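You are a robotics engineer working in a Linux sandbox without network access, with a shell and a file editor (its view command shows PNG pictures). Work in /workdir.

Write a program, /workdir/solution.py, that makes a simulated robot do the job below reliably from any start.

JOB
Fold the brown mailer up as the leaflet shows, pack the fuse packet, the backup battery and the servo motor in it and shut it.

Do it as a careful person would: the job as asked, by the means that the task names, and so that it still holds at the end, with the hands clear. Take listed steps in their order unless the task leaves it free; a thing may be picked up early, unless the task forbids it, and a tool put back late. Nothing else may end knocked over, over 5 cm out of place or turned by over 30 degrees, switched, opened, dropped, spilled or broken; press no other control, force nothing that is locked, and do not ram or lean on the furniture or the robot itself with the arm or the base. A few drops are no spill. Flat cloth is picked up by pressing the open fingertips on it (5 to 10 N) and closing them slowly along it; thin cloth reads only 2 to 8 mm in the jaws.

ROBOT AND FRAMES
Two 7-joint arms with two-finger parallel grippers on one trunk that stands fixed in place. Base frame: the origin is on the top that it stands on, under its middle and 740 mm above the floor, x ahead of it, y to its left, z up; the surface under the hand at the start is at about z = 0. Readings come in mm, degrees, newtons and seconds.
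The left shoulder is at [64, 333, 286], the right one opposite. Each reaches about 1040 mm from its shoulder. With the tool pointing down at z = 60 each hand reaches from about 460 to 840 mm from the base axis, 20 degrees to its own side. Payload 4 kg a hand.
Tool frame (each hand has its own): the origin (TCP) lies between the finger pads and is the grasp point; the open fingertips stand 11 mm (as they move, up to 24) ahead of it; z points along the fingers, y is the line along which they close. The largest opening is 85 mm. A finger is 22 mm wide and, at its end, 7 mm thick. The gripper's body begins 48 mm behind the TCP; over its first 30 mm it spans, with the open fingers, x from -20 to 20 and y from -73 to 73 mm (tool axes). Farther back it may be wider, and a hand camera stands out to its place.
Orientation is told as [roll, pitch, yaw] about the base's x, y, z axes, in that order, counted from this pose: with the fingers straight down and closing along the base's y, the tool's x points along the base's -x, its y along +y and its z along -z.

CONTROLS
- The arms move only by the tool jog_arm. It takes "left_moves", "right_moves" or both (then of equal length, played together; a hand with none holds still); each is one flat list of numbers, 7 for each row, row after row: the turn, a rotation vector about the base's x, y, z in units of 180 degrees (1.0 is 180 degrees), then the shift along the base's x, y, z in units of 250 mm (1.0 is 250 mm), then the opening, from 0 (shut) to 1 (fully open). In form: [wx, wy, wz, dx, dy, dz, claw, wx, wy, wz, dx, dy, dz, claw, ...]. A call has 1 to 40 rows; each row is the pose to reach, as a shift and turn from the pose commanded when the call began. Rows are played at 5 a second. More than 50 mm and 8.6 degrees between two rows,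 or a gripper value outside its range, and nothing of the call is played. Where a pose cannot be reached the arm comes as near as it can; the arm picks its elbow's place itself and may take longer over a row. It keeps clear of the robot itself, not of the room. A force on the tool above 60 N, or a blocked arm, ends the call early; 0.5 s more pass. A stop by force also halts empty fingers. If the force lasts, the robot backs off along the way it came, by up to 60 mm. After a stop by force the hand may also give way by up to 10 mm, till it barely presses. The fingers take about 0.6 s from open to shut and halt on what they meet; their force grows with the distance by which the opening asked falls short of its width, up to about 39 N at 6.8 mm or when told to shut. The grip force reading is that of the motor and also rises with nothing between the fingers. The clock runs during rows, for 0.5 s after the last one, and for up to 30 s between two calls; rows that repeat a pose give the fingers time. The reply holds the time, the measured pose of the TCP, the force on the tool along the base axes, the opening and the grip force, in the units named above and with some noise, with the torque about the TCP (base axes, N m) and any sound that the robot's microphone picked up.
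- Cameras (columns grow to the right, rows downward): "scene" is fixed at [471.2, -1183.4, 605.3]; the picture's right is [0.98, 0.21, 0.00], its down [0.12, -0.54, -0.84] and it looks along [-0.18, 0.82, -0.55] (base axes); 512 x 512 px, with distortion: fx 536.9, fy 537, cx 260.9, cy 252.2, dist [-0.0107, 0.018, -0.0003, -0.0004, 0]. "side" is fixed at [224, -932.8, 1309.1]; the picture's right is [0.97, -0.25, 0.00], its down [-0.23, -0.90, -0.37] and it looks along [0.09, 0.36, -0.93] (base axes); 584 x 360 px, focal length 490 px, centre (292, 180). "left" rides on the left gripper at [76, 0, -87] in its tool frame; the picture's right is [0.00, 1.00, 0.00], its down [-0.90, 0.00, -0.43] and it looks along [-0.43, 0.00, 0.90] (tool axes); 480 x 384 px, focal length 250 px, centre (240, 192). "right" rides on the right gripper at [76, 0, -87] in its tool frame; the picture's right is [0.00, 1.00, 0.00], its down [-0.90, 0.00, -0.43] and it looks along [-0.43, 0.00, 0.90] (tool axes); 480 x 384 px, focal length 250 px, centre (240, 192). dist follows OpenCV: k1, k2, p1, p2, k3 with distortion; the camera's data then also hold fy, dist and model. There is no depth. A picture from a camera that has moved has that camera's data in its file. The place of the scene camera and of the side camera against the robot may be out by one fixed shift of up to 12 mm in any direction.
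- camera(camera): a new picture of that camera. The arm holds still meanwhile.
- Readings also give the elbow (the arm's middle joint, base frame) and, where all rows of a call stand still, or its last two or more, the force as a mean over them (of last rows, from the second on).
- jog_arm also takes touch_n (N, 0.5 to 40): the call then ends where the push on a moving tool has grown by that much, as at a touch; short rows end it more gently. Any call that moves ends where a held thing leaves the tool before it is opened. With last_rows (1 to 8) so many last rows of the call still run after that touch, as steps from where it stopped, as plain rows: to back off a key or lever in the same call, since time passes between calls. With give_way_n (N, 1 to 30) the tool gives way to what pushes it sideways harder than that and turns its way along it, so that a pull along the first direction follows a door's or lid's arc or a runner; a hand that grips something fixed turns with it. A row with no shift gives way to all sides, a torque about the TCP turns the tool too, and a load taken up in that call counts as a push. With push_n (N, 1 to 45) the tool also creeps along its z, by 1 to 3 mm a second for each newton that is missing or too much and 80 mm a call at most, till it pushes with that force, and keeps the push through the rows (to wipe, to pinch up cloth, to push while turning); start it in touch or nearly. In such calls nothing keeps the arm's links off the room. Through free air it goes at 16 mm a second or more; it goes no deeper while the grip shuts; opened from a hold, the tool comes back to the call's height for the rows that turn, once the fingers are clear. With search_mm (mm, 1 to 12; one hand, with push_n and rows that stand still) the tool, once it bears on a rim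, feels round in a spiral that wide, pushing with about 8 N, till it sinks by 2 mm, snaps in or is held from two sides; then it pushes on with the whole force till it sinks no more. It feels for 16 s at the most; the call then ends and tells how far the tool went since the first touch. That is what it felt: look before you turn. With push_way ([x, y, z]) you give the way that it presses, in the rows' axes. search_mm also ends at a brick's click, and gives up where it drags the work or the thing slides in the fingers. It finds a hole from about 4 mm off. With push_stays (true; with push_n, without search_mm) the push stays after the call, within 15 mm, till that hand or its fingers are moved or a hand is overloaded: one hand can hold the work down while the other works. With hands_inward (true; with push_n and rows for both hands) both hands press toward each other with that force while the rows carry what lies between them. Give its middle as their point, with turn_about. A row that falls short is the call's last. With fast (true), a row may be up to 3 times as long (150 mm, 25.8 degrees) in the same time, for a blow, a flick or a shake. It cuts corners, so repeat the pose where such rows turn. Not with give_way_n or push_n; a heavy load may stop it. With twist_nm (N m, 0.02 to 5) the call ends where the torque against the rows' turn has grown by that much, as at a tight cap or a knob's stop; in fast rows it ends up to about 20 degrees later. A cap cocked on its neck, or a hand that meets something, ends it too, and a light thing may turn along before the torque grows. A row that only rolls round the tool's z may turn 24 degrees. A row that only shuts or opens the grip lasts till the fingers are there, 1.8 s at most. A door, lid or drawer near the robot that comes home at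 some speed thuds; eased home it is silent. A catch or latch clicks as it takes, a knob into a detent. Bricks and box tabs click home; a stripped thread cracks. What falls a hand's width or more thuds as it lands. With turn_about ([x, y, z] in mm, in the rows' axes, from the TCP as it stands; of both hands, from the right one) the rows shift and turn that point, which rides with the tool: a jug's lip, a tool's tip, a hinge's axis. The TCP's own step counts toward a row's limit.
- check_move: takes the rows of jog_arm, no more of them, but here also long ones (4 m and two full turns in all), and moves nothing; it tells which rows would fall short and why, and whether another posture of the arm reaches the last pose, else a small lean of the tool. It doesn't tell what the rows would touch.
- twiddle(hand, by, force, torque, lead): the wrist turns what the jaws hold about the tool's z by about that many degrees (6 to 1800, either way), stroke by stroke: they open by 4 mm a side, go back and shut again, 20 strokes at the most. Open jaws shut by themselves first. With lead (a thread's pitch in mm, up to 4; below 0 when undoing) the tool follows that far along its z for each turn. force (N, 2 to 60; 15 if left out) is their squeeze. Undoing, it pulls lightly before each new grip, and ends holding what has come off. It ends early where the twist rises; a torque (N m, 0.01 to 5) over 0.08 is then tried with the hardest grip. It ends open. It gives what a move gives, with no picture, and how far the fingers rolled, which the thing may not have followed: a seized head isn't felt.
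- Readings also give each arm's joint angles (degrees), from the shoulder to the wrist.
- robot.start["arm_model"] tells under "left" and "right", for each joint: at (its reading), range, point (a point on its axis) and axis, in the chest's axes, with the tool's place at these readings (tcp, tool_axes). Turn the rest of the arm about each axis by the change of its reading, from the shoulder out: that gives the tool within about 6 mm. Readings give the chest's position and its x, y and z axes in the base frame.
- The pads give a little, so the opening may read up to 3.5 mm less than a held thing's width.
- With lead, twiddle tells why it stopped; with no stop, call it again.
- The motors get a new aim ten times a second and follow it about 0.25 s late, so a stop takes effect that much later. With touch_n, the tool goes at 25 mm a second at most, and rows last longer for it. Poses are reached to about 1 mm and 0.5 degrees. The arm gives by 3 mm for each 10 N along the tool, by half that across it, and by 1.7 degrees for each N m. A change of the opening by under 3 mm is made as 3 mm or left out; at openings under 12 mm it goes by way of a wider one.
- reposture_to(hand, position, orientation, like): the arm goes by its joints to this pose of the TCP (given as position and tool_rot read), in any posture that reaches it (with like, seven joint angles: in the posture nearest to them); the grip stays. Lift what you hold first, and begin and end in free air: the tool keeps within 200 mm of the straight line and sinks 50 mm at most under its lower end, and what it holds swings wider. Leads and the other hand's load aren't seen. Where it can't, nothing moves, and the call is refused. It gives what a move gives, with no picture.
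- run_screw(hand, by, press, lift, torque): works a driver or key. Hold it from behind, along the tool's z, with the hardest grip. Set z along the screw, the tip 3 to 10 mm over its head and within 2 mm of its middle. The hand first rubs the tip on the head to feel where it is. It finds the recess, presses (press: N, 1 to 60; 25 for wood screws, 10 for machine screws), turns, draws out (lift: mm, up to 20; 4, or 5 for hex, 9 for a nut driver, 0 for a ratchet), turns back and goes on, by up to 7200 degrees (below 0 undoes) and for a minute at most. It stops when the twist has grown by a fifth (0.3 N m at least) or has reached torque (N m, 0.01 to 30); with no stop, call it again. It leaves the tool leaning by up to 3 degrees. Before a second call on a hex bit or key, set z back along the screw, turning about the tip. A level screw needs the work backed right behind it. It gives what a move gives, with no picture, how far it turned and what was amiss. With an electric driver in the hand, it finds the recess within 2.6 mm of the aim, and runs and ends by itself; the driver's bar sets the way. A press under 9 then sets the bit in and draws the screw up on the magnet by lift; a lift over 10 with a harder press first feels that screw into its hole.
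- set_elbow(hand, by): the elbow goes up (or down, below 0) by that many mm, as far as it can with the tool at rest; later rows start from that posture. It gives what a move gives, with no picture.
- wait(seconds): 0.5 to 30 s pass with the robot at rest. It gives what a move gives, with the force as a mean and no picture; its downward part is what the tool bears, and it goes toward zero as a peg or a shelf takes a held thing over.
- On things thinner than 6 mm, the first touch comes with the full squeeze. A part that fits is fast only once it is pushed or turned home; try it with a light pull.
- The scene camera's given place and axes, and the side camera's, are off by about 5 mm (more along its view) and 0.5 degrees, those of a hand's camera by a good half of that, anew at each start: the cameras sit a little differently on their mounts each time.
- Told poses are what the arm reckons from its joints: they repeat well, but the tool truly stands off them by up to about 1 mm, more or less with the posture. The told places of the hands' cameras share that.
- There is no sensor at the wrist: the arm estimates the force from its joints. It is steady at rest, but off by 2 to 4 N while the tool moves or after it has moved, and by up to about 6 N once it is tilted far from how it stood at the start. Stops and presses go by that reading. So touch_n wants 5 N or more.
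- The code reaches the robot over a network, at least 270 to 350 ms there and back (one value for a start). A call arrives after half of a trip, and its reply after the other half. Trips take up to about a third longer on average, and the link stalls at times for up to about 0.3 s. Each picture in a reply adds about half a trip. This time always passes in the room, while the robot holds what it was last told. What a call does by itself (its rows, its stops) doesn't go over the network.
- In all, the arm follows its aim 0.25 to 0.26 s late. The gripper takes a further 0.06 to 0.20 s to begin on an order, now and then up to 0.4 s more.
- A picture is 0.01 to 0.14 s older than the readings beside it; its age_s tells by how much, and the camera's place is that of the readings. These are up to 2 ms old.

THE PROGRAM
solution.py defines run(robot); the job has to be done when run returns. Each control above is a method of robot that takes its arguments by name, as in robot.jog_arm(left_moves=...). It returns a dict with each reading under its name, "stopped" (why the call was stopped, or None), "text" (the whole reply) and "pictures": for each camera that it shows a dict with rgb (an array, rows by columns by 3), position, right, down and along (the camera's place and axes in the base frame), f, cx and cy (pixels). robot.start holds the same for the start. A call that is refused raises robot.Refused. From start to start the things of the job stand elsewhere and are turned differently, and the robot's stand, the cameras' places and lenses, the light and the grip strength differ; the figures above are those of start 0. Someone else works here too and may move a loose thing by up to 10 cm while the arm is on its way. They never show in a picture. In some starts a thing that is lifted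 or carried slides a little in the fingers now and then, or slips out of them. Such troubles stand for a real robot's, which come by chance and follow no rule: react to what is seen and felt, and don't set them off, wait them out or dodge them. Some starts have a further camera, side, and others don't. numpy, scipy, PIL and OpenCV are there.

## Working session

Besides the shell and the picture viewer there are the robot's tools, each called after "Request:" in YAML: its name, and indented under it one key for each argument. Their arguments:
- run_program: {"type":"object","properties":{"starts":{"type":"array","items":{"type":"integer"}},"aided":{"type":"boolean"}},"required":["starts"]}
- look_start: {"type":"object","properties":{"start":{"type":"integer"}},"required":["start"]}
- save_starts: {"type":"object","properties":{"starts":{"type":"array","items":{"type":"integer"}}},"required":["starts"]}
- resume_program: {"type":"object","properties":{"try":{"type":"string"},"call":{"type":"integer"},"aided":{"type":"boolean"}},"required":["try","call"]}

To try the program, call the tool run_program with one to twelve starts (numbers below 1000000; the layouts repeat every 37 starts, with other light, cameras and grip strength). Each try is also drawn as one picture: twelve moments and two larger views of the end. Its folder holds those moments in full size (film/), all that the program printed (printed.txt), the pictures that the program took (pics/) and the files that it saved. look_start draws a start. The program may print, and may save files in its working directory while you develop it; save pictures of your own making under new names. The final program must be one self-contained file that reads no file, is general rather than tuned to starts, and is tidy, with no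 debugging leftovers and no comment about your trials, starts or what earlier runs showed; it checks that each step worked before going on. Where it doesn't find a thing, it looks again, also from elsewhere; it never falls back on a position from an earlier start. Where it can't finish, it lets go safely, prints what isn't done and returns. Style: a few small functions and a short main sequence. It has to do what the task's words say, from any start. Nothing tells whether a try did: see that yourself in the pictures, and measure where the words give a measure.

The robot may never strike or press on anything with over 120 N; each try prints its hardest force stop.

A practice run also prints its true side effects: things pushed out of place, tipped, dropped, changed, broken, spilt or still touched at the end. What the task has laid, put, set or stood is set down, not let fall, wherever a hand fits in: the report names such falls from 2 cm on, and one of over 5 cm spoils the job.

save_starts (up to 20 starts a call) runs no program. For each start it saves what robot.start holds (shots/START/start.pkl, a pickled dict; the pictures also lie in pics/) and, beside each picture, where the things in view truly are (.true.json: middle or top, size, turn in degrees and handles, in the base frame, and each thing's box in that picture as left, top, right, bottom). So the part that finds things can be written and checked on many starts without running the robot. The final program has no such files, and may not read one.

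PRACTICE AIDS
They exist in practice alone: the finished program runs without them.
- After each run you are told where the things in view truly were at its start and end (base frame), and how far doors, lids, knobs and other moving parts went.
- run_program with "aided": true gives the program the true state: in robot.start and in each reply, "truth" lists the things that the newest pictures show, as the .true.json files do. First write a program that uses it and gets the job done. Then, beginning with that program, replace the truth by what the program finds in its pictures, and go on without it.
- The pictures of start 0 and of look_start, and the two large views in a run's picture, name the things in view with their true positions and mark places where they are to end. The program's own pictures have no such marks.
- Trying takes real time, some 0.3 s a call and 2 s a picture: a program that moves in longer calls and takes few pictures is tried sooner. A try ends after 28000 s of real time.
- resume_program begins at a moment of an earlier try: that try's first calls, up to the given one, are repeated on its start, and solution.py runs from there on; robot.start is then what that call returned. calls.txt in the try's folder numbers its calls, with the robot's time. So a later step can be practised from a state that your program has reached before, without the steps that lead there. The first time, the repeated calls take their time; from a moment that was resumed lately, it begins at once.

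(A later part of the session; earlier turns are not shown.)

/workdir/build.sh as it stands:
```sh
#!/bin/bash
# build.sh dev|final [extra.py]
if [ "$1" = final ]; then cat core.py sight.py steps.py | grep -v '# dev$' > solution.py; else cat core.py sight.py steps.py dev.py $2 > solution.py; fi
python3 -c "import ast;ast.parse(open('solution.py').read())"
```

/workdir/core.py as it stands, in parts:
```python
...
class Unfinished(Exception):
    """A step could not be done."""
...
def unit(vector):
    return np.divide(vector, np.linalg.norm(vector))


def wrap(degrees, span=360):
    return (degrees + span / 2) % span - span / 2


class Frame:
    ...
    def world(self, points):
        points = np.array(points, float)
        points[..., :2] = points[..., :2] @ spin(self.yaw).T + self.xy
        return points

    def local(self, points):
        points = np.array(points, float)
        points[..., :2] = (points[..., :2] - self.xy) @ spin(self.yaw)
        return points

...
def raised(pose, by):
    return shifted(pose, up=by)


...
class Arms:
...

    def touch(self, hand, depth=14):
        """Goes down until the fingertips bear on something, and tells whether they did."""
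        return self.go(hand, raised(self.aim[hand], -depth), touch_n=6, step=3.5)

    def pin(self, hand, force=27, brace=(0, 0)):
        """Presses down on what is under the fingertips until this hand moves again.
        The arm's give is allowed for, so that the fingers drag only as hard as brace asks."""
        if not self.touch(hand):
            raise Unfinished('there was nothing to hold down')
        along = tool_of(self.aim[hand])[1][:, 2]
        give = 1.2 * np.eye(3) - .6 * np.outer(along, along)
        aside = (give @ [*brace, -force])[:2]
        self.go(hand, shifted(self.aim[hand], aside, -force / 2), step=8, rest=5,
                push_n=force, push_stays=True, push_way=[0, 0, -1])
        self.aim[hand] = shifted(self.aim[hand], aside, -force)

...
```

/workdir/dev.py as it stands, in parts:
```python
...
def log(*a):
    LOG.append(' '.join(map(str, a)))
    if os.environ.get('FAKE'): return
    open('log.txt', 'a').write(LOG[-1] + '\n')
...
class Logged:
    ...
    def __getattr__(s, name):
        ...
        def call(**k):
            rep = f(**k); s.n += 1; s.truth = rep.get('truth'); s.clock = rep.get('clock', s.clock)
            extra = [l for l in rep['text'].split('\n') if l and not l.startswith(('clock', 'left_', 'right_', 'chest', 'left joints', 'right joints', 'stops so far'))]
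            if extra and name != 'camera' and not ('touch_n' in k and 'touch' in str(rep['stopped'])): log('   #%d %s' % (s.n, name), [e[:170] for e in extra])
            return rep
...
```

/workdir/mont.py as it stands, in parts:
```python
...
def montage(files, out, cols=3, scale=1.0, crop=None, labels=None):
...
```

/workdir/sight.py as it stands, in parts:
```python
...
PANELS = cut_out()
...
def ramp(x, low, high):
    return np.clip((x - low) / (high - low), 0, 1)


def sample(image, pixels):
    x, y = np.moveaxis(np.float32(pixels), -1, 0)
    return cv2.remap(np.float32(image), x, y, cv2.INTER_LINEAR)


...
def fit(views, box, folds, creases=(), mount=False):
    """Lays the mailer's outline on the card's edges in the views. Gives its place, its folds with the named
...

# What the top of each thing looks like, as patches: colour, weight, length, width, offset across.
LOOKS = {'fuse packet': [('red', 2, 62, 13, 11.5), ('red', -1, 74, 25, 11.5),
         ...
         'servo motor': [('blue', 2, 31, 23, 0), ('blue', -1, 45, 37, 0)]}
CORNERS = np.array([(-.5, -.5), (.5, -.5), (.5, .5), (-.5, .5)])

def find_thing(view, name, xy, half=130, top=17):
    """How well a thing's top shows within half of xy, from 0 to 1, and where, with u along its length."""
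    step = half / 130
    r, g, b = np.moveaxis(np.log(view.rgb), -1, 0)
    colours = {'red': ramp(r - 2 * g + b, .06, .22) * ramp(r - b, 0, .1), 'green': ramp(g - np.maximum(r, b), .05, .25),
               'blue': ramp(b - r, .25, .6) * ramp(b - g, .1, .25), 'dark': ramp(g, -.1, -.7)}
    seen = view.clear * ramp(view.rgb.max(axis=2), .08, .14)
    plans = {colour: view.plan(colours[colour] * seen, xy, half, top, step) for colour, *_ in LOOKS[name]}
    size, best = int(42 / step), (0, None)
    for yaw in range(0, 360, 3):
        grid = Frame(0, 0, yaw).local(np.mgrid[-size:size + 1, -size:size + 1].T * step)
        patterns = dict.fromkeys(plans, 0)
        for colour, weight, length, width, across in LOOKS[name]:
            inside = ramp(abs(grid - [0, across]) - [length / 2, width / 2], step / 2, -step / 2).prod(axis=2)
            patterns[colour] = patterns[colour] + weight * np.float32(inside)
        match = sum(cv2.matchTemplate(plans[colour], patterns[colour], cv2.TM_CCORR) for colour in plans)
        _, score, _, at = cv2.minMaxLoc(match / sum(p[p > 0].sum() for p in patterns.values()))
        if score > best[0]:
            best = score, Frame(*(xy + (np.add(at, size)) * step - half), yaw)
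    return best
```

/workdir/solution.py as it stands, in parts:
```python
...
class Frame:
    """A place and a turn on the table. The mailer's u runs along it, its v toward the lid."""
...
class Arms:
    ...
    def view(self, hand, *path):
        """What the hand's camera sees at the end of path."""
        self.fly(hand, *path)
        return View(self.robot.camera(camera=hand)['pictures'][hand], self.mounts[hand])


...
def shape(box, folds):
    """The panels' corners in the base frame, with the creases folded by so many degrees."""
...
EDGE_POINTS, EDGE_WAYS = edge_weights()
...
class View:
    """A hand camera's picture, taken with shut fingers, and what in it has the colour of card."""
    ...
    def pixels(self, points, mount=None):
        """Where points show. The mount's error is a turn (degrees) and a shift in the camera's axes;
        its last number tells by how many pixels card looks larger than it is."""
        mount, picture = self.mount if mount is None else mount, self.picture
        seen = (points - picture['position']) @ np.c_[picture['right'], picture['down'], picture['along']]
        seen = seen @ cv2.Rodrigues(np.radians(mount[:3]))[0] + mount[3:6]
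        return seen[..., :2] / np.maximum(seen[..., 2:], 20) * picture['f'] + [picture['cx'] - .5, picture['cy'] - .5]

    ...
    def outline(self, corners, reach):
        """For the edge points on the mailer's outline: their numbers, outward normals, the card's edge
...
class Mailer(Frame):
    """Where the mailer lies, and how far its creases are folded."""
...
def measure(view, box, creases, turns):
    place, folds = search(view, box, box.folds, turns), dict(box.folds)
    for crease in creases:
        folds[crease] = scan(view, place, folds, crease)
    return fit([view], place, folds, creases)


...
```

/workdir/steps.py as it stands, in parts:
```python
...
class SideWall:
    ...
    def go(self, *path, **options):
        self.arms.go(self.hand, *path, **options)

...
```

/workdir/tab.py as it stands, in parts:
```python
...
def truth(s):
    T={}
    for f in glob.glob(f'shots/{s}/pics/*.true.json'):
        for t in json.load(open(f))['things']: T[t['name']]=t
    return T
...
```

```bash
cd /workdir && cat > ov.py <<'E'
"""overlay of the fit on pickled views: ov.py out.png cols scale file..."""
import sys, pickle, numpy as np, cv2, os
os.environ['FAKE']='1'
import solution as S, mont
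def load(f):
    d=pickle.load(open(f,'rb')); d['view']=S.View(d['pic'],d['mount'].copy()); T={x['name']:x for x in d['truth'] or []}; d['T']=T
    if d['guess']: d['box']=S.Mailer(S.Frame(*d['guess'])); d['box'].folds=dict(d['folds'])
    return d
def draw(view,place,folds,k=2):
    im=cv2.resize(np.uint8(view.picture['rgb']),None,fx=k,fy=k,interpolation=cv2.INTER_CUBIC)
    if place is None: return im
    C=S.shape(place,folds)
    n,nrm,e,pl=view.outline(C,3); P=view.pixels((S.EDGE_POINTS@np.vstack(C))[n])
    for p,q,nn,a in zip(P,e,nrm,pl):
        ok=a>.45 and abs((p-q)@nn+view.mount[6])<1.5
        cv2.circle(im,tuple(np.int32((p+.5)*k)),2,(0,255,0) if ok else (255,0,0),-1)
    return im
if __name__=='__main__':
    ims=[];L=[]
    for f in sys.argv[4:]:
        d=load(f)
        if d['guess']:
            place,folds,share=S.measure(d['view'],d['box'],d['creases'],range(-6,7,3)); ims.append(draw(d['view'],place,folds)); L.append(f[5:]+' %.2f'%share)
        else: ims.append(draw(d['view'],None,None)); L.append(f[5:])
    mont.montage(ims,sys.argv[1],int(sys.argv[2]),float(sys.argv[3]),labels=L)
E
python3 ov.py v/a.png 2 0.7 runs/053_start23/v117.pkl runs/053_start8/v136.pkl runs/053_start23/v107.pkl runs/053_start23/v100.pkl
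```

```text
(no output)
```

View /workdir/v/a.png

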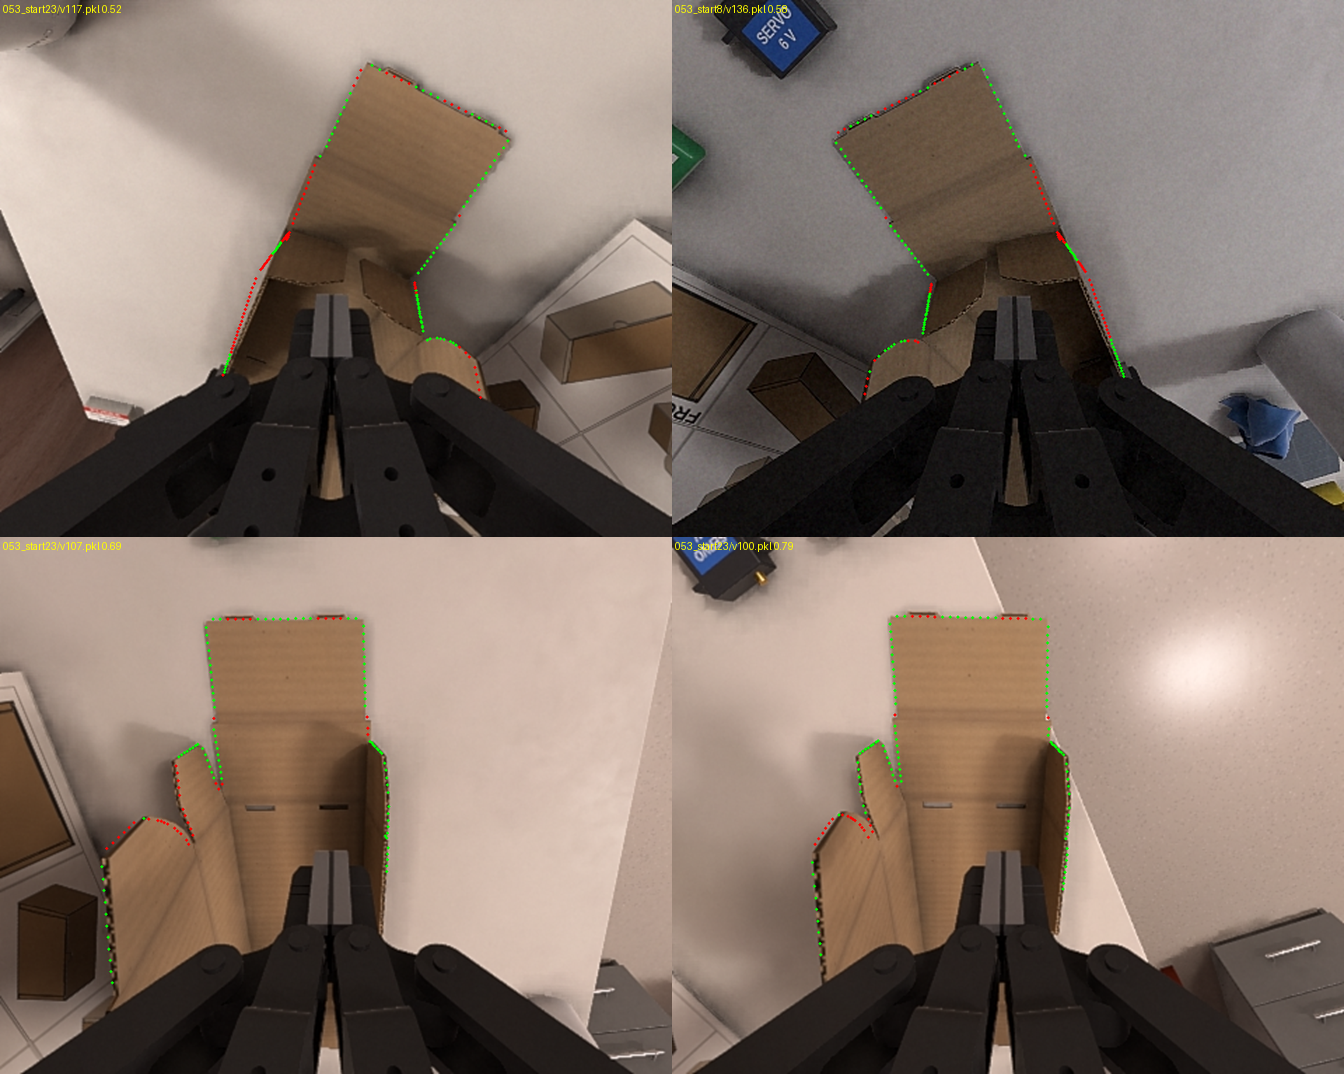

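```bash
cd /workdir && python3 - <<'E'
import ov, numpy as np, cv2, mont, solution as S
ims=[]
for f in ['runs/053_start35/v021.pkl','runs/053_start35/v042.pkl','runs/053_start8/v031.pkl','runs/053_start8/v055.pkl','runs/053_start23/v031.pkl','runs/053_start35/v011.pkl','runs/053_start8/v021.pkl','runs/053_start8/v011.pkl']:
    d=ov.load(f); v=d['view']; t=d['T'][d['values']['name']]; F=S.Frame(*t['centre'][:2],t['yaw']); print(t)
    g=np.mgrid[-45:45:.3,-45:45:.3].T; P=F.world(np.dstack([g[...,0],-g[...,1],np.full(g.shape[:2],17)]))
    im=np.uint8(S.sample(v.picture['rgb'],v.pixels(P))).copy()
    for k in range(-40,41,10):
        c=int((k+45)/.3); cv2.line(im,(c,0),(c,6),(255,0,0)); cv2.line(im,(0,c),(6,c),(255,0,0))
    cv2.circle(im,(150,150),2,(255,255,0),-1)
    ims.append(im)
mont.montage(ims,'v/a.png',4,1.0)
E
```

```text
{'name': 'servo motor', 'centre': [411.0, -607.0, 9.0], 'size': [54.0, 41.0, 18.0], 'yaw': -174.0, 'tilt': 0, 'foot_top_z': [0.0, 18.0]}
{'name': 'servo motor', 'centre': [511.0, -622.0, 9.0], 'size': [54.0, 41.0, 18.0], 'yaw': -129.0, 'tilt': 0, 'foot_top_z': [0.0, 18.0]}
{'name': 'servo motor', 'centre': [533.0, -494.0, 9.0], 'size': [54.0, 41.0, 18.0], 'yaw': -96.0, 'tilt': 0, 'foot_top_z': [0.0, 18.0]}
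{'name': 'servo motor', 'centre': [576.0, -556.0, 9.0], 'size': [54.0, 41.0, 18.0], 'yaw': -129.0, 'tilt': 0, 'foot_top_z': [0.0, 18.0]}
{'name': 'servo motor', 'centre': [444.0, -617.0, 9.0], 'size': [54.0, 41.0, 18.0], 'yaw': 150.0, 'tilt': 0, 'foot_top_z': [0.0, 18.0]}
{'name': 'fuse packet', 'centre': [536.0, -481.0, 9.0], 'size': [62.0, 36.0, 17.0], 'yaw': -110.0, 'tilt': 0, 'foot_top_z': [0.0, 17.0]}
{'name': 'backup battery', 'centre': [614.0, -422.0, 9.0], 'size': [52.0, 33.0, 17.0], 'yaw': 25.0, 'tilt': 0, 'foot_top_z': [0.0, 17.0]}
{'name': 'fuse packet', 'centre': [456.0, -642.0, 9.0], 'size': [62.0, 36.0, 17.0], 'yaw': -134.0, 'tilt': 0, 'foot_top_z': [0.0, 17.0]}
```

View /workdir/v/a.png

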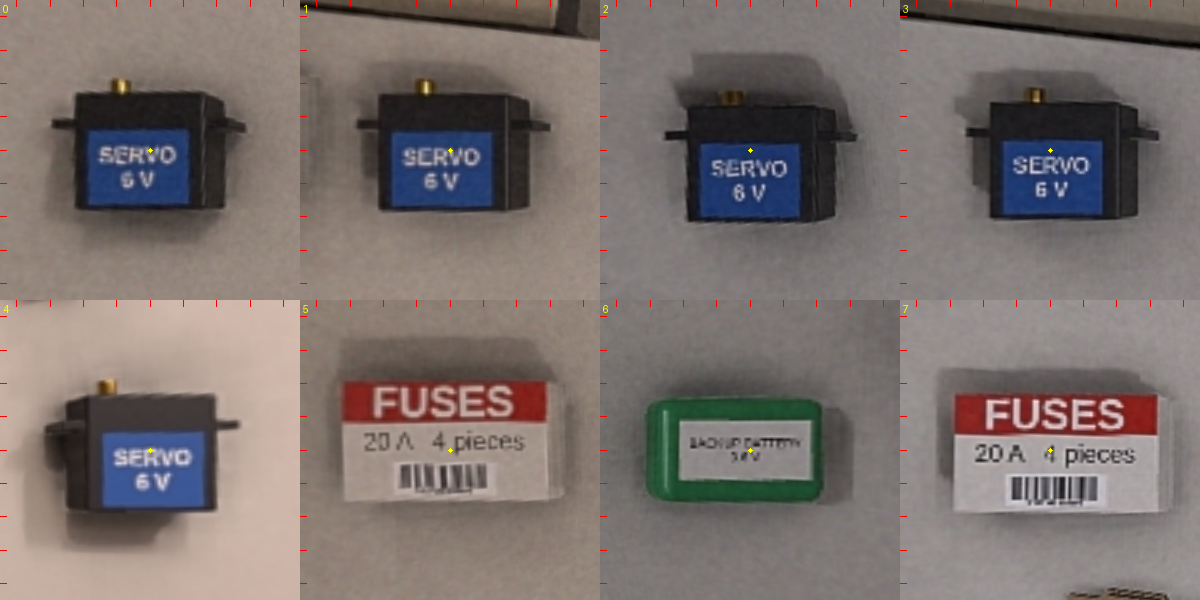

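```bash
cd /workdir && cp steps.py old/steps_053.py && python3 - <<'E'
import re
c=open('core.py').read()
c=c.replace("def touch(self, hand, depth=14):","def touch(self, hand, depth=22):")
c=c.replace('''        """Goes down until the fingertips bear on something, and tells whether they did."""
        return self.go(hand, raised(self.aim[hand], -depth), touch_n=6, step=3.5)
''','''        """Goes down until the fingertips bear on something, and tells at what height."""
        if not self.go(hand, raised(self.aim[hand], -depth), touch_n=6, step=3.5):
            raise Unfinished('the fingers met nothing to bear on')
        return self.aim[hand][2]
''')
c=c.replace('''        if not self.touch(hand):
            raise Unfinished('there was nothing to hold down')
''','''        self.touch(hand)
''')
open('core.py','w').write(c)

s=open('sight.py').read()
i=s.index("# What the top of each thing looks like"); j=s.index("CORNERS =")
s=s[:i]+'''# What the top of each thing looks like round the spot where it is gripped, as patches: colour, weight,
# size and middle. The servo is gripped beside its shaft.
LOOKS = {'fuse packet': [('red', 2, (62, 13), (0, 11.5)), ('red', -1, (74, 25), (0, 11.5)),
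                         ('dark', 1.6, (29, 9), (0, -12)), ('dark', -.8, (58, 9), (0, -12)),
                         ('card', -.5, (58, 20), (0, -7))],
         'backup battery': [('green', 1.5, (52, 33), (0, 0)), ('green', -2, (41, 19), (0, 0)),
                            ('green', -.5, (64, 45), (0, 0))],
         'servo motor': [('blue', 2, (31, 23), (-9, -5)), ('blue', -1, (45, 37), (-9, -5)),
                         ('black', .6, (36, 9), (-9, 12.5)), ('black', -.6, (36, 9), (-9, -22.5))]}
'''+s[j:]
s=s.replace("""'dark': ramp(g, -.1, -.7)}""","""'dark': ramp(g, -.1, -.7),
               'black': ramp(b, -.6, -1), 'card': view.card}""")
s=s.replace("""        for colour, weight, length, width, across in LOOKS[name]:
            inside = ramp(abs(grid - [0, across]) - [length / 2, width / 2], step / 2, -step / 2).prod(axis=2)
""","""        for colour, weight, extent, middle in LOOKS[name]:
            inside = ramp(abs(grid - middle) - np.divide(extent, 2), step / 2, -step / 2).prod(axis=2)
""")
open('sight.py','w').write(s)

d=open('dev.py').read()
d=d.replace("not ('touch_n' in k and 'touch' in str(rep['stopped']))","not ('touch_n' in k and 'changed by as much' in rep['text'] and len(extra) == 1)")
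open('dev.py','w').write(d)
E
./build.sh dev; python3 - <<'E'
import sys; sys.path.insert(0,'/workdir')
import ov, glob, numpy as np, solution as S
for f in sorted(glob.glob('runs/053_start*/v*.pkl')):
    d=ov.load(f)
    if d['tag']!='sight': continue
    n=d['values']['name']; t=d['T'][n]; sc,p=S.find_thing(d['view'],n,np.array(d['place'][:2]))
    print(f,n,round(sc,2),round(d['values']['score'],2),p.local(t['centre'][:2]).round(1),S.wrap(t['yaw']-p.yaw))
E
```

```text
runs/053_start23/v011.pkl fuse packet 0.64 0.64 [-0.1 -1.3] 0.0
runs/053_start23/v021.pkl backup battery 0.77 0.77 [ 2.3 -0.8] 1.0
runs/053_start23/v031.pkl servo motor 0.74 0.79 [-10.2   1.3] -3.0
runs/053_start35/v011.pkl fuse packet 0.71 0.71 [ 1.3 -3.3] 1.0
runs/053_start35/v021.pkl servo motor 0.79 0.76 [-5.1  0.8] 0.0
runs/053_start35/v028.pkl servo motor 0.83 0.79 [-5.1  0.6] 2.0
runs/053_start35/v030.pkl servo motor 0.79 0.76 [-5.1  0.8] -1.0
runs/053_start35/v042.pkl servo motor 0.83 0.79 [-6.6  0.5] 0.0
runs/053_start8/v011.pkl fuse packet 0.76 0.76 [-1.8  0.5] 1.0
runs/053_start8/v021.pkl backup battery 0.75 0.75 [ 3.1 -0.3] 1.0
runs/053_start8/v031.pkl servo motor 0.86 0.82 [-8.7  4.5] 0.0
runs/053_start8/v043.pkl servo motor 0.86 0.82 [-9.4  3.5] 1.0
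runs/053_start8/v055.pkl servo motor 0.86 0.82 [-9.4  3.3] 0.0
```

```bash
cd /workdir && cat > fing.py <<'E'
import ov, glob, numpy as np, solution as S, cv2, mont, pickle
ims=[]
for f in ['runs/053_start33/v011.pkl','runs/053_start23/v043.pkl','runs/053_start35/v054.pkl','runs/053_start8/v067.pkl']:
    d=ov.load(f); v=d['view']; p=v.picture
    s=int(f.split('start')[1].split('/')[0]); st=pickle.load(open(f'shots/{s}/start.pkl','rb')); q=st['pictures']['right']
    A=S.Rotation.from_euler('xyz',st['right_tool_rot'],degrees=True).as_matrix()@S.TOOL_DOWN
    eye=(np.array(q['position'])-st['right_position'])@A; C=A.T@np.c_[q['right'],q['down'],q['along']]
    print(s,'eye',eye.round(2),'along',np.round(C[:,2]*1000),'right',np.round(C[:,0]*1000),p['f'],p['cx'],p['cy'],[k for k in p if k not in('rgb',)] if s==33 else '',v.mount.round(2))
    pts=np.array([(11,y,z) for y in(-7,7) for z in(24,-13)],float)
    im=cv2.resize(np.uint8(p['rgb'][195:295,195:285]),None,fx=4,fy=4,interpolation=cv2.INTER_CUBIC)
    for m,col in((np.zeros(7),(255,0,0)),(v.mount,(0,255,0))):
        seen=(pts-eye)@C@cv2.Rodrigues(np.radians(m[:3]))[0]+m[3:6]; px=seen[:,:2]/seen[:,2:]*p['f']+[p['cx']-.5,p['cy']-.5]
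        for x in px: cv2.circle(im,tuple(np.int32((x-195+.5)*4)),3,col,-1)
    ims.append(im)
mont.montage(ims,'v/a.png',4,.9)
E
python3 - <<'E'
import numpy as np; np.set_printoptions(precision=3,suppress=True)
exec(open('/workdir/fing.py').read())
E
```

```text
33 eye [ 77.1   1.5 -86.9] along [-431.    1.  902.] right [  -2. 1000.   -2.] 250.5 240.0 192.0 ['position', 'right', 'down', 'along', 'f', 'cx', 'cy', 'age_s'] [-0.  -0.2 -0.1  2.2  1.5 -5.9  0.1]
23 eye [ 77.8  -0.8 -86.6] along [-431.   -1.  902.] right [  -1. 1000.    0.] 250.5 240.0 192.0  [ 0.1  0.1  0.1 -1.5  2.7 -7.2  0.1]
35 eye [ 75.   -1.1 -86.6] along [-431.    0.  902.] right [  -0. 1000.   -0.] 250.5 240.0 192.0  [ 0.  -0.2 -0.  -0.6  0.1 -0.9 -0.1]
8 eye [ 78.   -0.4 -86.7] along [-430.    1.  903.] right [   1. 1000.   -1.] 250.5 240.0 192.0  [-0.1 -0.3 -0.1  1.4 -1.6 -3.5 -0. ]
```

View /workdir/v/a.png

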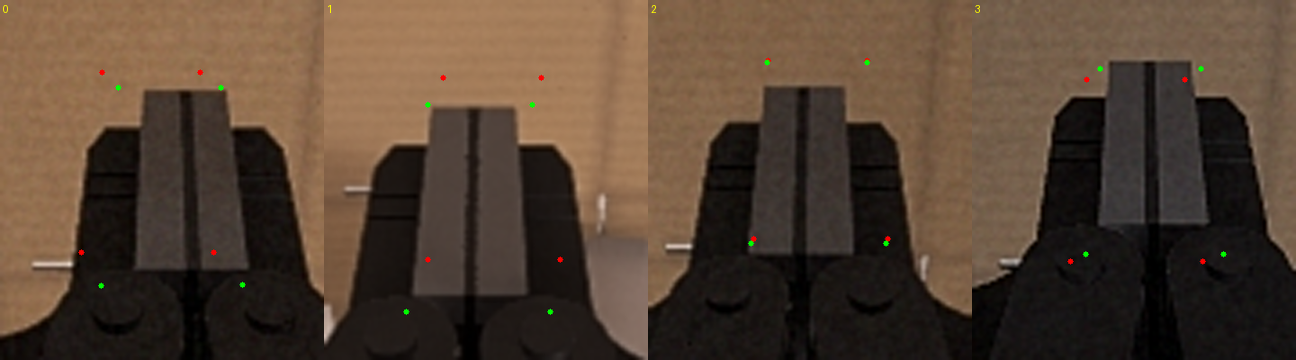

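```bash
cd /workdir && python3 - <<'E'
import pickle, numpy as np, cv2, mont
ims=[]
for s,h in((33,'right'),(23,'left'),(8,'right'),(5,'left')):
    p=pickle.load(open(f'shots/{s}/start.pkl','rb'))['pictures'][h]; ims.append(np.uint8(p['rgb'][200:330,90:390]))
mont.montage(ims,'v/a.png',2,2)
E
ls shots | wc -l
```

```text
37
```

View /workdir/v/a.png

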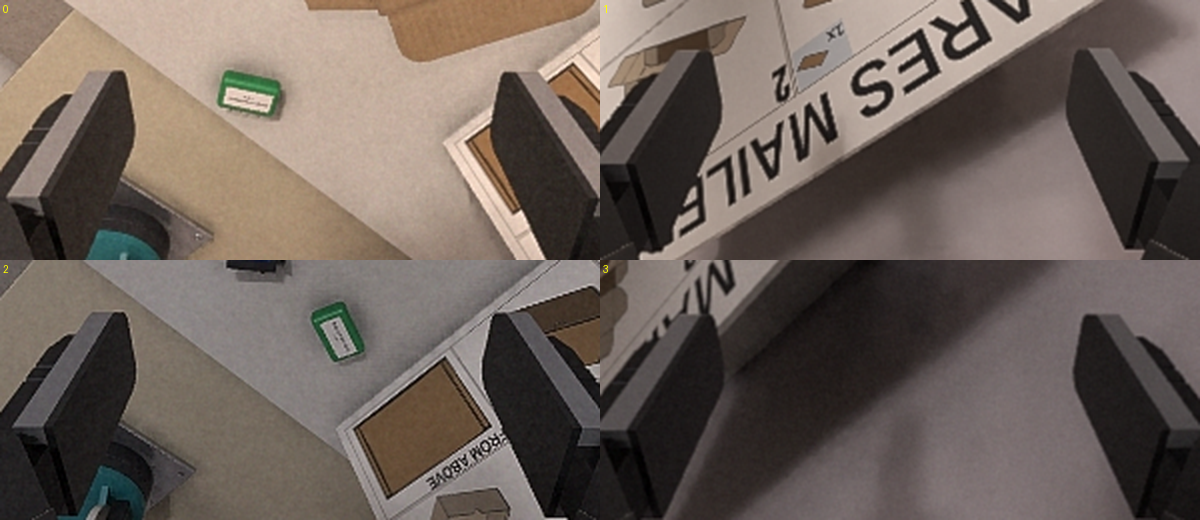

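```bash
cd /workdir && cat > cal.py <<'E'
import pickle, numpy as np, cv2, solution as S, mont
from scipy.optimize import minimize
np.set_printoptions(precision=2,suppress=True)
def strips(g):
    y0,y1,zb,zt,x0=g
    P=[]
    for s in(-1,1):
        for a,b,n,k in(((11,y0,zb+2),(11,y0,zt-2),(.5,.7,0),12),((11,y0+1,zb),(11,y1-1,zb),(0,0,.7),6),((9,y0,zt),(x0+2,y0,zt),(0,0,1),6),((x0,y0,zt-2),(x0,y0,zb+8),(-1,0,0),8)):
            p=np.linspace(a,b,k); n=np.array(n,float)
            if n[0]==.5: P.append(np.stack([p+[0,.6,0],p-[1,0,0]],1)*[1,s,1])
            else: P.append(np.stack([p+n*1.2,p-n*1.2],1)*[1,s,1])
    return np.vstack(P)
def prep(s,h):
    st=pickle.load(open(f'shots/{s}/start.pkl','rb')); q=st['pictures'][h]
    A=S.Rotation.from_euler('xyz',st[h+'_tool_rot'],degrees=True).as_matrix()@S.TOOL_DOWN
    return dict(q=q,A=A,t=np.array(st[h+'_position']),L=np.log(cv2.GaussianBlur(np.float32(q['rgb']).mean(2),(0,0),.7)+10),gap=st[h+'_finger_gap'])
def px(d,P,sh):
    q=d['q']; seen=(P@d['A'].T+d['t']-q['position'])@np.c_[q['right'],q['down'],q['along']]
    seen=seen.reshape(-1,3)+np.reshape(sh,(-1,1,3))
    return seen[...,:2]/seen[...,2:]*q['f']+[q['cx']-.5,q['cy']-.5]
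def score(d,P,sh):
    v=S.sample(d['L'],px(d,P,sh)); return np.clip(v[:,0::2]-v[:,1::2],-.4,.4).mean(1)
def best(d,P):
    c=np.zeros(3)
    for st in(.8,.15):
        G=c+np.mgrid[-12:13,-12:13,-12:13].reshape(3,-1).T*[st,st,st*1.6]; sc=score(d,P,G); c=G[sc.argmax()]
    return c,sc.max()
if __name__=='__main__':
    D=[prep(s,h) for s in range(37) for h in('left','right')]
    g=np.array([42.6,48,-26,11,-11.])
    for it in range(3):
        R=[best(d,strips(g)) for d in D]; sh=np.array([r[0] for r in R]); sc=np.array([r[1] for r in R])
        print(g,'mean',sh.mean(0),'sd',sh.std(0),'max',abs(sh).max(0),'score',sc.mean(),sc.min(),sc.argmin())
        g=minimize(lambda g:-np.mean([score(d,strips(g),s)[0] for d,s in zip(D,sh-sh.mean(0))]),g,method='Powell',options=dict(maxiter=3,xtol=.02),bounds=[(40,45),(46,50),(-30,-20),(7,15),(-14,-8)]).x
    print(g); print(set(d['gap'] for d in D))
    ims=[]
    for k in list(np.argsort(sc)[:2])+[67,17]:
        d=D[k]; im=cv2.resize(np.uint8(d['q']['rgb'][200:330,90:390]),None,fx=2,fy=2)
        for x in px(d,strips(g).mean(1),sh[k]-sh.mean(0))[0]: cv2.circle(im,tuple(np.int32((x-[90,200]+.5)*2)),1,(0,255,0),-1)
        ims.append(im)
    mont.montage(ims,'v/a.png',2,1)
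E
time python3 cal.py
```

```text
[ 42.6  48.  -26.   11.  -11. ] mean [-0.36 -0.74 -2.49] sd [2.09 1.98 3.53] max [ 6.05  5.1  11.76] score 0.3813561 0.33526465 19
[ 43.32  50.   -26.14  11.39 -11.37] mean [-0.37 -0.27 -0.93] sd [2.11 2.   3.6 ] max [ 6.1   4.95 10.24] score 0.37993175 0.3370629 19
[ 44.19  49.99 -26.33  13.54 -13.11] mean [-0.35  0.27 -0.16] sd [2.19 2.05 3.66] max [6.4  4.8  9.76] score 0.37084186 0.3425261 19
[ 44.18  49.49 -26.74  13.49 -13.24]
{85.0, 85.3, 85.1, 85.2}
real	0m36.196s
user	0m31.320s
sys	0m7.675s
```

View /workdir/v/a.png

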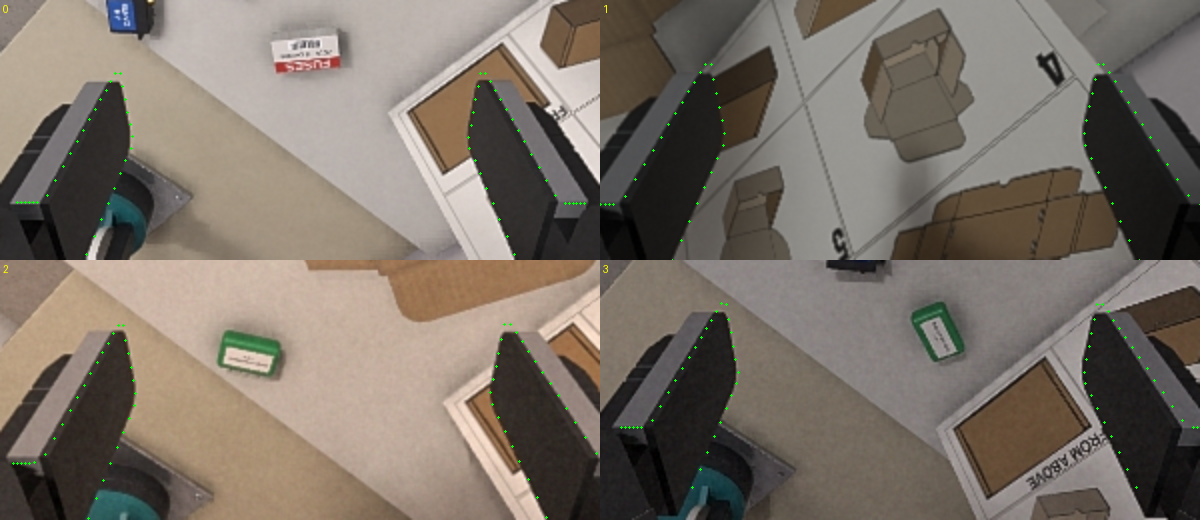

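```bash
cd /workdir && cat > cal2.py <<'E'
import cal, ov, glob, numpy as np, solution as S
np.set_printoptions(precision=2,suppress=True)
def strips(y0,zb,zt):
    P=[]
    for a,b,n,k in(((11,y0,zb+2),(11,y0,zt-2),(.5,.35,0),14),((11,y0+1,zb),(11,y0+5,zb),(0,0,.5),8),((9,y0,zt),(-9,y0,zt),(0,0,.8),6),((-11,y0,zt-2),(-11,y0,zb+12),(-.8,0,0),6)):
        p=np.linspace(a,b,k); P.append(np.stack([p+n,p-n],1))
    P=np.vstack(P); return np.vstack([P,P*[1,-1,1]])
cal.score=lambda d,P,sh:(lambda v:np.tanh(2*(v[:,0::2]-v[:,1::2])).mean(1))(S.sample(d['L'],cal.px(d,P,sh)))
D=[cal.prep(s,h) for s in range(37) for h in('left','right')]
for g in((43.3,-26,11),(43.3,-26.5,11),(43.3,-25.5,11.5),(43.3,-25,12.5)):
    R=[cal.best(d,strips(*g)) for d in D]; sh=np.array([r[0] for r in R]); sc=np.array([r[1] for r in R])
    print(g,'mean',sh.mean(0),'sd',sh.std(0),'score',sc.mean().round(3),sc.min().round(2))
    E=[]
    for f in ['33/v011','23/v043','23/v061','23/v075','23/v082','35/v054','35/v068','35/v075','8/v067','8/v081','8/v088']:
        d=ov.load('runs/053_start'+f+'.pkl'); s=int(f.split('/')[0]); d['view'].mount[:]=np.r_[0,0,0,sh[2*s+1],0]
        pl,fo,share=S.measure(d['view'],d['box'],d['creases'],range(-6,7,3)); t=d['T']['brown mailer']; E.append(np.r_[pl.local(t['centre'][:2]),S.wrap(t['yaw']-pl.yaw),share])
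    E=np.array(E); print(E.T)
E
time python3 cal2.py
```

```text
(43.3, -26, 11) mean [-0.4  -0.27 -1.08] sd [2.07 2.   3.58] score 0.665 0.58
[[ 2.88  2.03  1.42  2.89  1.82 -1.75 -2.46 -3.14  3.13  3.31  2.71]
 [-1.32  1.79  2.17 -1.25  0.25  4.36  3.37 -0.68  3.36  1.18  2.03]
 [ 0.54  0.33  0.22  0.48 -0.18  0.21  0.12  0.05  0.32  0.3  -0.16]
 [ 0.67  0.69  0.68  0.69  0.71  0.75  0.77  0.79  0.84  0.91  0.85]]
(43.3, -26.5, 11) mean [-0.38 -0.48 -0.66] sd [2.09 1.99 3.58] score 0.68 0.59
[[ 2.65  1.99  1.36  3.25  1.82 -1.74 -2.38 -3.01  2.62  3.02  2.52]
 [-1.18  2.02  2.33 -1.91  0.35  4.54  3.4  -0.93  3.27  0.12  0.96]
 [ 0.5   0.31  0.16  0.71 -0.2   0.17  0.12  0.06  0.21  0.32 -0.1 ]
 [ 0.68  0.67  0.67  0.66  0.63  0.74  0.74  0.75  0.68  0.87  0.8 ]]
(43.3, -25.5, 11.5) mean [-0.4  -0.06 -1.57] sd [2.06 2.   3.58] score 0.665 0.58
[[ 3.12  2.05  1.45  2.71  1.84 -1.88 -2.66 -3.43  2.97  3.1   2.49]
 [-1.54  1.63  2.04 -0.84  0.11  4.25  3.41 -0.39  3.12  1.23  2.  ]
 [ 0.64  0.35  0.26  0.33 -0.12  0.24  0.11  0.04  0.35  0.28 -0.18]
 [ 0.81  0.75  0.69  0.85  0.8   0.76  0.79  0.81  0.85  0.92  0.86]]
(43.3, -25, 12.5) mean [-0.38  0.16 -2.02] sd [2.09 2.   3.56] score 0.68 0.59
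[[ 2.77  2.01  1.4   2.41  1.79 -1.81 -2.58 -3.43  2.53  2.65  2.06]
 [-1.93  1.35  1.85 -0.39  0.04  4.16  3.53 -0.01  2.84  0.88  1.66]
 [ 0.64  0.39  0.31  0.16 -0.07  0.28  0.07  0.04  0.34  0.29 -0.17]
 [ 0.81  0.78  0.7   0.85  0.83  0.77  0.82  0.83  0.84  0.9   0.85]]
real	0m50.586s
user	0m41.120s
sys	0m13.804s
```

```bash
cd /workdir && ls runs/053_start35/pics | head -20; cat > cal3.py <<'E'
import cal, ov, glob, json, numpy as np, solution as S, cv2, tab
from PIL import Image
from scipy.optimize import least_squares
np.set_printoptions(precision=2,suppress=True,linewidth=200)
exec(open('cal2.py').read().split('D=[')[0])
def pic(f):
    j=json.load(open(f[:-4]+'.json')); j['rgb']=np.array(Image.open(f).convert('RGB')); return j
if __name__=='__main__':
    f=sorted(glob.glob('runs/053_start35/pics/*right.png'))[1]; print(f,{k:v for k,v in pic(f).items() if k!='rgb'})
E
python3 cal3.py
```

```text
000_left.json
000_left.png
000_right.json
000_right.png
000_scene.json
000_scene.png
000_side.json
000_side.png
006_right.json
006_right.png
009_right.json
009_right.png
011_right.json
011_right.png
014_right.json
014_right.png
027_right.json
027_right.png
035_right.json
035_right.png
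runs/053_start35/pics/006_right.png {'position': [407.6, -470.9, 457.3], 'right': [0.7077, -0.7066, -0.0], 'down': [-0.695, -0.6961, 0.1801], 'along': [-0.1273, -0.1275, -0.9837], 'f': 250.5, 'cx': 240.0, 'cy': 192.0, 'age_s': 0.114}
```

```bash
cd /workdir && cat > cal4.py <<'E'
from cal3 import *
FP=np.array([0,0,0.])
for s,extra in((33,['v011']),(23,['v043']),(35,['v054']),(8,['v067'])):
    d0=cal.prep(s,'right'); sh,_=cal.best(d0,strips(43.3,-26.5,11))
    q=d0['q']; fp=(np.array([5,0,-8.])@d0['A'].T+d0['t']-q['position'])@np.c_[q['right'],q['down'],q['along']]
    m=np.zeros(7); V=[S.View(pic(f),m) for f in sorted(glob.glob(f'runs/053_start{s}/pics/*right.png'))[1:4]]
    t=tab.truth(s)['brown mailer']; T=S.Frame(*t['centre'][:2],t['yaw'])
    box,_,share=S.fit(V,T,{},mount=True)
    print(s,'finger',sh,'survey',m,'err',box.local(T.xy),T.yaw-box.yaw)
    found=[v.outline(S.shape(box,{}),3) for v in V]
    def res(x,mode):
        P=S.EDGE_POINTS@np.vstack(S.shape(S.Frame(*x[:3]),{}))+[0,0,x[10]]; out=[]
        for v,(n,nr,e,pl) in zip(V,found):
            px=v.pixels(P[n],x[3:10]); r=(px-[240,192])/250; px=px+r*250*(x[11]+x[12]*(r**2).sum(1)[:,None])
            out.append((((px-e)*nr).sum(1)+x[9])[pl>.45])
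        fe=fp@cv2.Rodrigues(np.radians(x[3:6]))[0]+x[6:9]-(fp+sh)
        return np.r_[np.concatenate(out),x[3:6]/.1,x[6:9]/1,fe*(30 if 'f' in mode else 0),x[10]*(.3 if 'z' in mode else 1e3),x[11]*(100 if 's' in mode else 1e5),x[12]*(100 if 'k' in mode else 1e5)]
    for mode in('','f','fz','fs','fzsk'):
        r=least_squares(res,np.r_[box.xy,box.yaw,m,0,0,0],args=(mode,),loss='soft_l1',f_scale=1); x=r.x; b=S.Frame(*x[:3])
        print('   %5s'%mode,'cost %.0f'%r.cost,len(r.fun),'err',np.r_[b.local(T.xy),T.yaw-b.yaw],x[3:11],(x[11:]*100))
E
python3 cal4.py
```

```text
33 finger [ 4.45  0.   -4.4 ] survey [-0.02 -0.18 -0.05  2.22  1.54 -5.91  0.05] err [ 2.56 -1.4 ] 0.6045889615033104
         cost 151 730 err [ 2.56 -1.41  0.65] [ 0.01 -0.18 -0.03  2.35  1.48 -6.68 -0.1   0.  ] [ 0. -0.]
       f cost 191 730 err [ 2.88 -1.57  0.7 ] [ 0.15  0.06  0.09  4.49 -0.25 -4.35  0.41  0.  ] [0. 0.]
      fz cost 159 730 err [ 2.67 -1.7   0.79] [ 0.14  0.02  0.18  4.38 -0.25 -4.33 -0.11  2.43] [ 0. -0.]
      fs cost 164 730 err [ 2.76 -1.62  0.76] [ 0.24  0.02  0.14  4.41 -0.42 -4.27 -0.21  0.  ] [0.81 0.  ]
    fzsk cost 158 730 err [ 2.68 -1.7   0.8 ] [ 0.16  0.02  0.18  4.37 -0.29 -4.31 -0.19  1.94] [ 0.27 -0.09]
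23 finger [-2.4   1.25 -6.16] survey [ 0.12  0.1   0.05 -1.47  2.74 -7.16  0.11] err [-0.32  0.34] 0.3677685361407299
         cost 140 692 err [-0.77  0.35  0.35] [ 0.1   0.05  0.05 -1.82  3.1  -8.12 -0.13  0.  ] [0. 0.]
       f cost 177 692 err [0.35 0.57 0.38] [ 0.33  0.03  0.02 -2.34  0.67 -6.    0.38  0.  ] [0. 0.]
      fz cost 143 692 err [-0.66  0.53  0.32] [ 0.32  0.01 -0.01 -2.37  0.68 -5.98 -0.15  2.46] [-0.  0.]
      fs cost 154 692 err [-0.47  0.53  0.34] [ 0.4   0.01 -0.01 -2.37  0.56 -5.94 -0.17  0.  ] [0.64 0.  ]
    fzsk cost 141 692 err [-0.75  0.57  0.32] [ 0.31 -0.   -0.   -2.4   0.7  -5.99 -0.09  3.06] [-0.4   0.39]
35 finger [-1.95  1.9   2.48] survey [ 0.02 -0.22 -0.04 -0.56  0.15 -0.89 -0.09] err [0.43 2.14] 0.23950255157510014
         cost 135 728 err [0.54 2.26 0.28] [-0.02 -0.3  -0.02 -1.11  0.55 -1.62 -0.19  0.  ] [0. 0.]
       f cost 225 728 err [0.6  1.6  0.21] [-0.31 -0.41 -0.14 -2.6   2.42  1.48  0.41  0.  ] [0. 0.]
      fz cost 187 728 err [0.9  2.59 0.27] [-0.36 -0.46 -0.05 -2.72  2.5   2.29 -0.    3.19] [0. 0.]
      fs cost 152 728 err [1.19 2.64 0.22] [-0.19 -0.46 -0.13 -2.68  2.22  2.39 -0.37 -0.  ] [ 1.24 -0.  ]
    fzsk cost 150 728 err [1.22 2.48 0.18] [-0.15 -0.44 -0.18 -2.63  2.15  2.41 -0.36 -0.98] [1.44 0.04]
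8 finger [ 1.75 -4.8  -1.6 ] survey [-0.14 -0.26 -0.08  1.41 -1.56 -3.56 -0.03] err [1.05 0.81] 0.3367046812560375
         cost 133 726 err [1.22 0.73 0.42] [-0.09 -0.33 -0.05  0.84 -1.98 -3.82 -0.09  0.  ] [ 0. -0.]
       f cost 200 726 err [1.9  1.16 0.42] [ 0.2  -0.27 -0.06  1.29 -5.12 -1.61  0.48  0.  ] [0. 0.]
      fz cost 139 726 err [1.44 0.63 0.49] [ 0.2  -0.31  0.02  1.18 -5.14 -1.48 -0.15  2.95] [-0. -0.]
      fs cost 156 726 err [1.55 0.67 0.5 ] [ 0.3  -0.31 -0.01  1.19 -5.31 -1.43 -0.2   0.  ] [0.86 0.  ]
    fzsk cost 139 726 err [1.44 0.66 0.48] [ 0.17 -0.31  0.02  1.19 -5.1  -1.5  -0.1   3.5 ] [-0.14 -0.13]
```

```bash
cd /workdir && cat > cal5.py <<'E'
from cal3 import *
def setz(z):
    for n,(p,a,o) in S.PANELS.items(): o[:,2]=z
def mounts(s):
    d0=cal.prep(s,'right'); sh,_=cal.best(d0,strips(43.3,-26.5,11))
    q=d0['q']; fp=(np.array([5,0,-8.])@d0['A'].T+d0['t']-q['position'])@np.c_[q['right'],q['down'],q['along']]
    m=np.zeros(7); V=[S.View(pic(f),m) for f in sorted(glob.glob(f'runs/053_start{s}/pics/*right.png'))[1:4]]
    t=tab.truth(s)['brown mailer']; box,_,share=S.fit(V,S.Frame(*t['centre'][:2],t['yaw']),{},mount=True)
    found=[v.outline(S.shape(box,{}),3) for v in V]
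    def res(x):
        P=S.EDGE_POINTS@np.vstack(S.shape(S.Frame(*x[:3]),{})); out=[(((v.pixels(P[n],x[3:10])-e)*nr).sum(1)+x[9])[pl>.45] for v,(n,nr,e,pl) in zip(V,found)]
        return np.r_[np.concatenate(out),x[3:6]/.1,x[6:9]/1,30*(fp@cv2.Rodrigues(np.radians(x[3:6]))[0]+x[6:9]-(fp+sh))]
    return m.copy(),least_squares(res,np.r_[box.xy,box.yaw,m],loss='soft_l1').x[3:10]
for z in(1.5,3.2):
  setz(z); M={s:mounts(s) for s in(33,23,35,8)}
  for k in(0,1):
    E=[];I=[]
    for f in sorted(glob.glob('runs/053_start*/v*.pkl')):
        d=ov.load(f); s=int(f.split('start')[1].split('/')[0]); d['view'].mount[:]=M[s][k]
        if d['tag']=='sight':
            n=d['values']['name']; t=d['T'][n]; sc,p=S.find_thing(d['view'],n,np.array(d['place'][:2]))
            c=p.world([-9,3]) if n[0]=='s' else p.xy; c=np.array(t['centre'][:2])-c; pc=d['pic']; I.append([c@pc['right'][:2],c@S.unit(pc['down'][:2])])
        elif d['values']['share']>.68:
            pl,fo,share=S.measure(d['view'],d['box'],d['creases'],range(-6,7,3)); t=d['T']['brown mailer']; E.append(np.r_[pl.local(t['centre'][:2]),S.wrap(t['yaw']-pl.yaw),share])
    E=np.array(E); I=np.array(I); print('z',z,'finger' if k else 'free','box mean',E.mean(0),'rms',np.sqrt((E**2).mean(0))[:3],'max',abs(E).max(0)[:3],'| items mean',I.mean(0),'rms',np.sqrt((I**2).mean(0)),'max',abs(I).max(0))
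E
python3 cal5.py
```

```text
z 1.5 free box mean [0.31 0.33 0.17 0.83] rms [0.91 1.26 0.35] max [2.15 2.73 0.77] | items mean [ 0.4  -0.71] rms [1.74 2.4 ] max [3.32 4.15]
z 1.5 finger box mean [0.94 0.59 0.16 0.78] rms [1.59 1.46 0.34] max [2.61 2.49 0.72] | items mean [-0.21 -1.13] rms [1.32 1.55] max [2.36 2.41]
z 3.2 free box mean [0.01 0.37 0.18 0.83] rms [0.87 1.22 0.35] max [1.92 2.47 0.76] | items mean [ 0.39 -0.9 ] rms [1.74 2.57] max [3.65 4.15]
z 3.2 finger box mean [0.45 0.61 0.2  0.82] rms [1.33 1.42 0.37] max [2.37 2.38 0.81] | items mean [-0.2  -1.21] rms [1.3  1.52] max [2.36 2.41]
```

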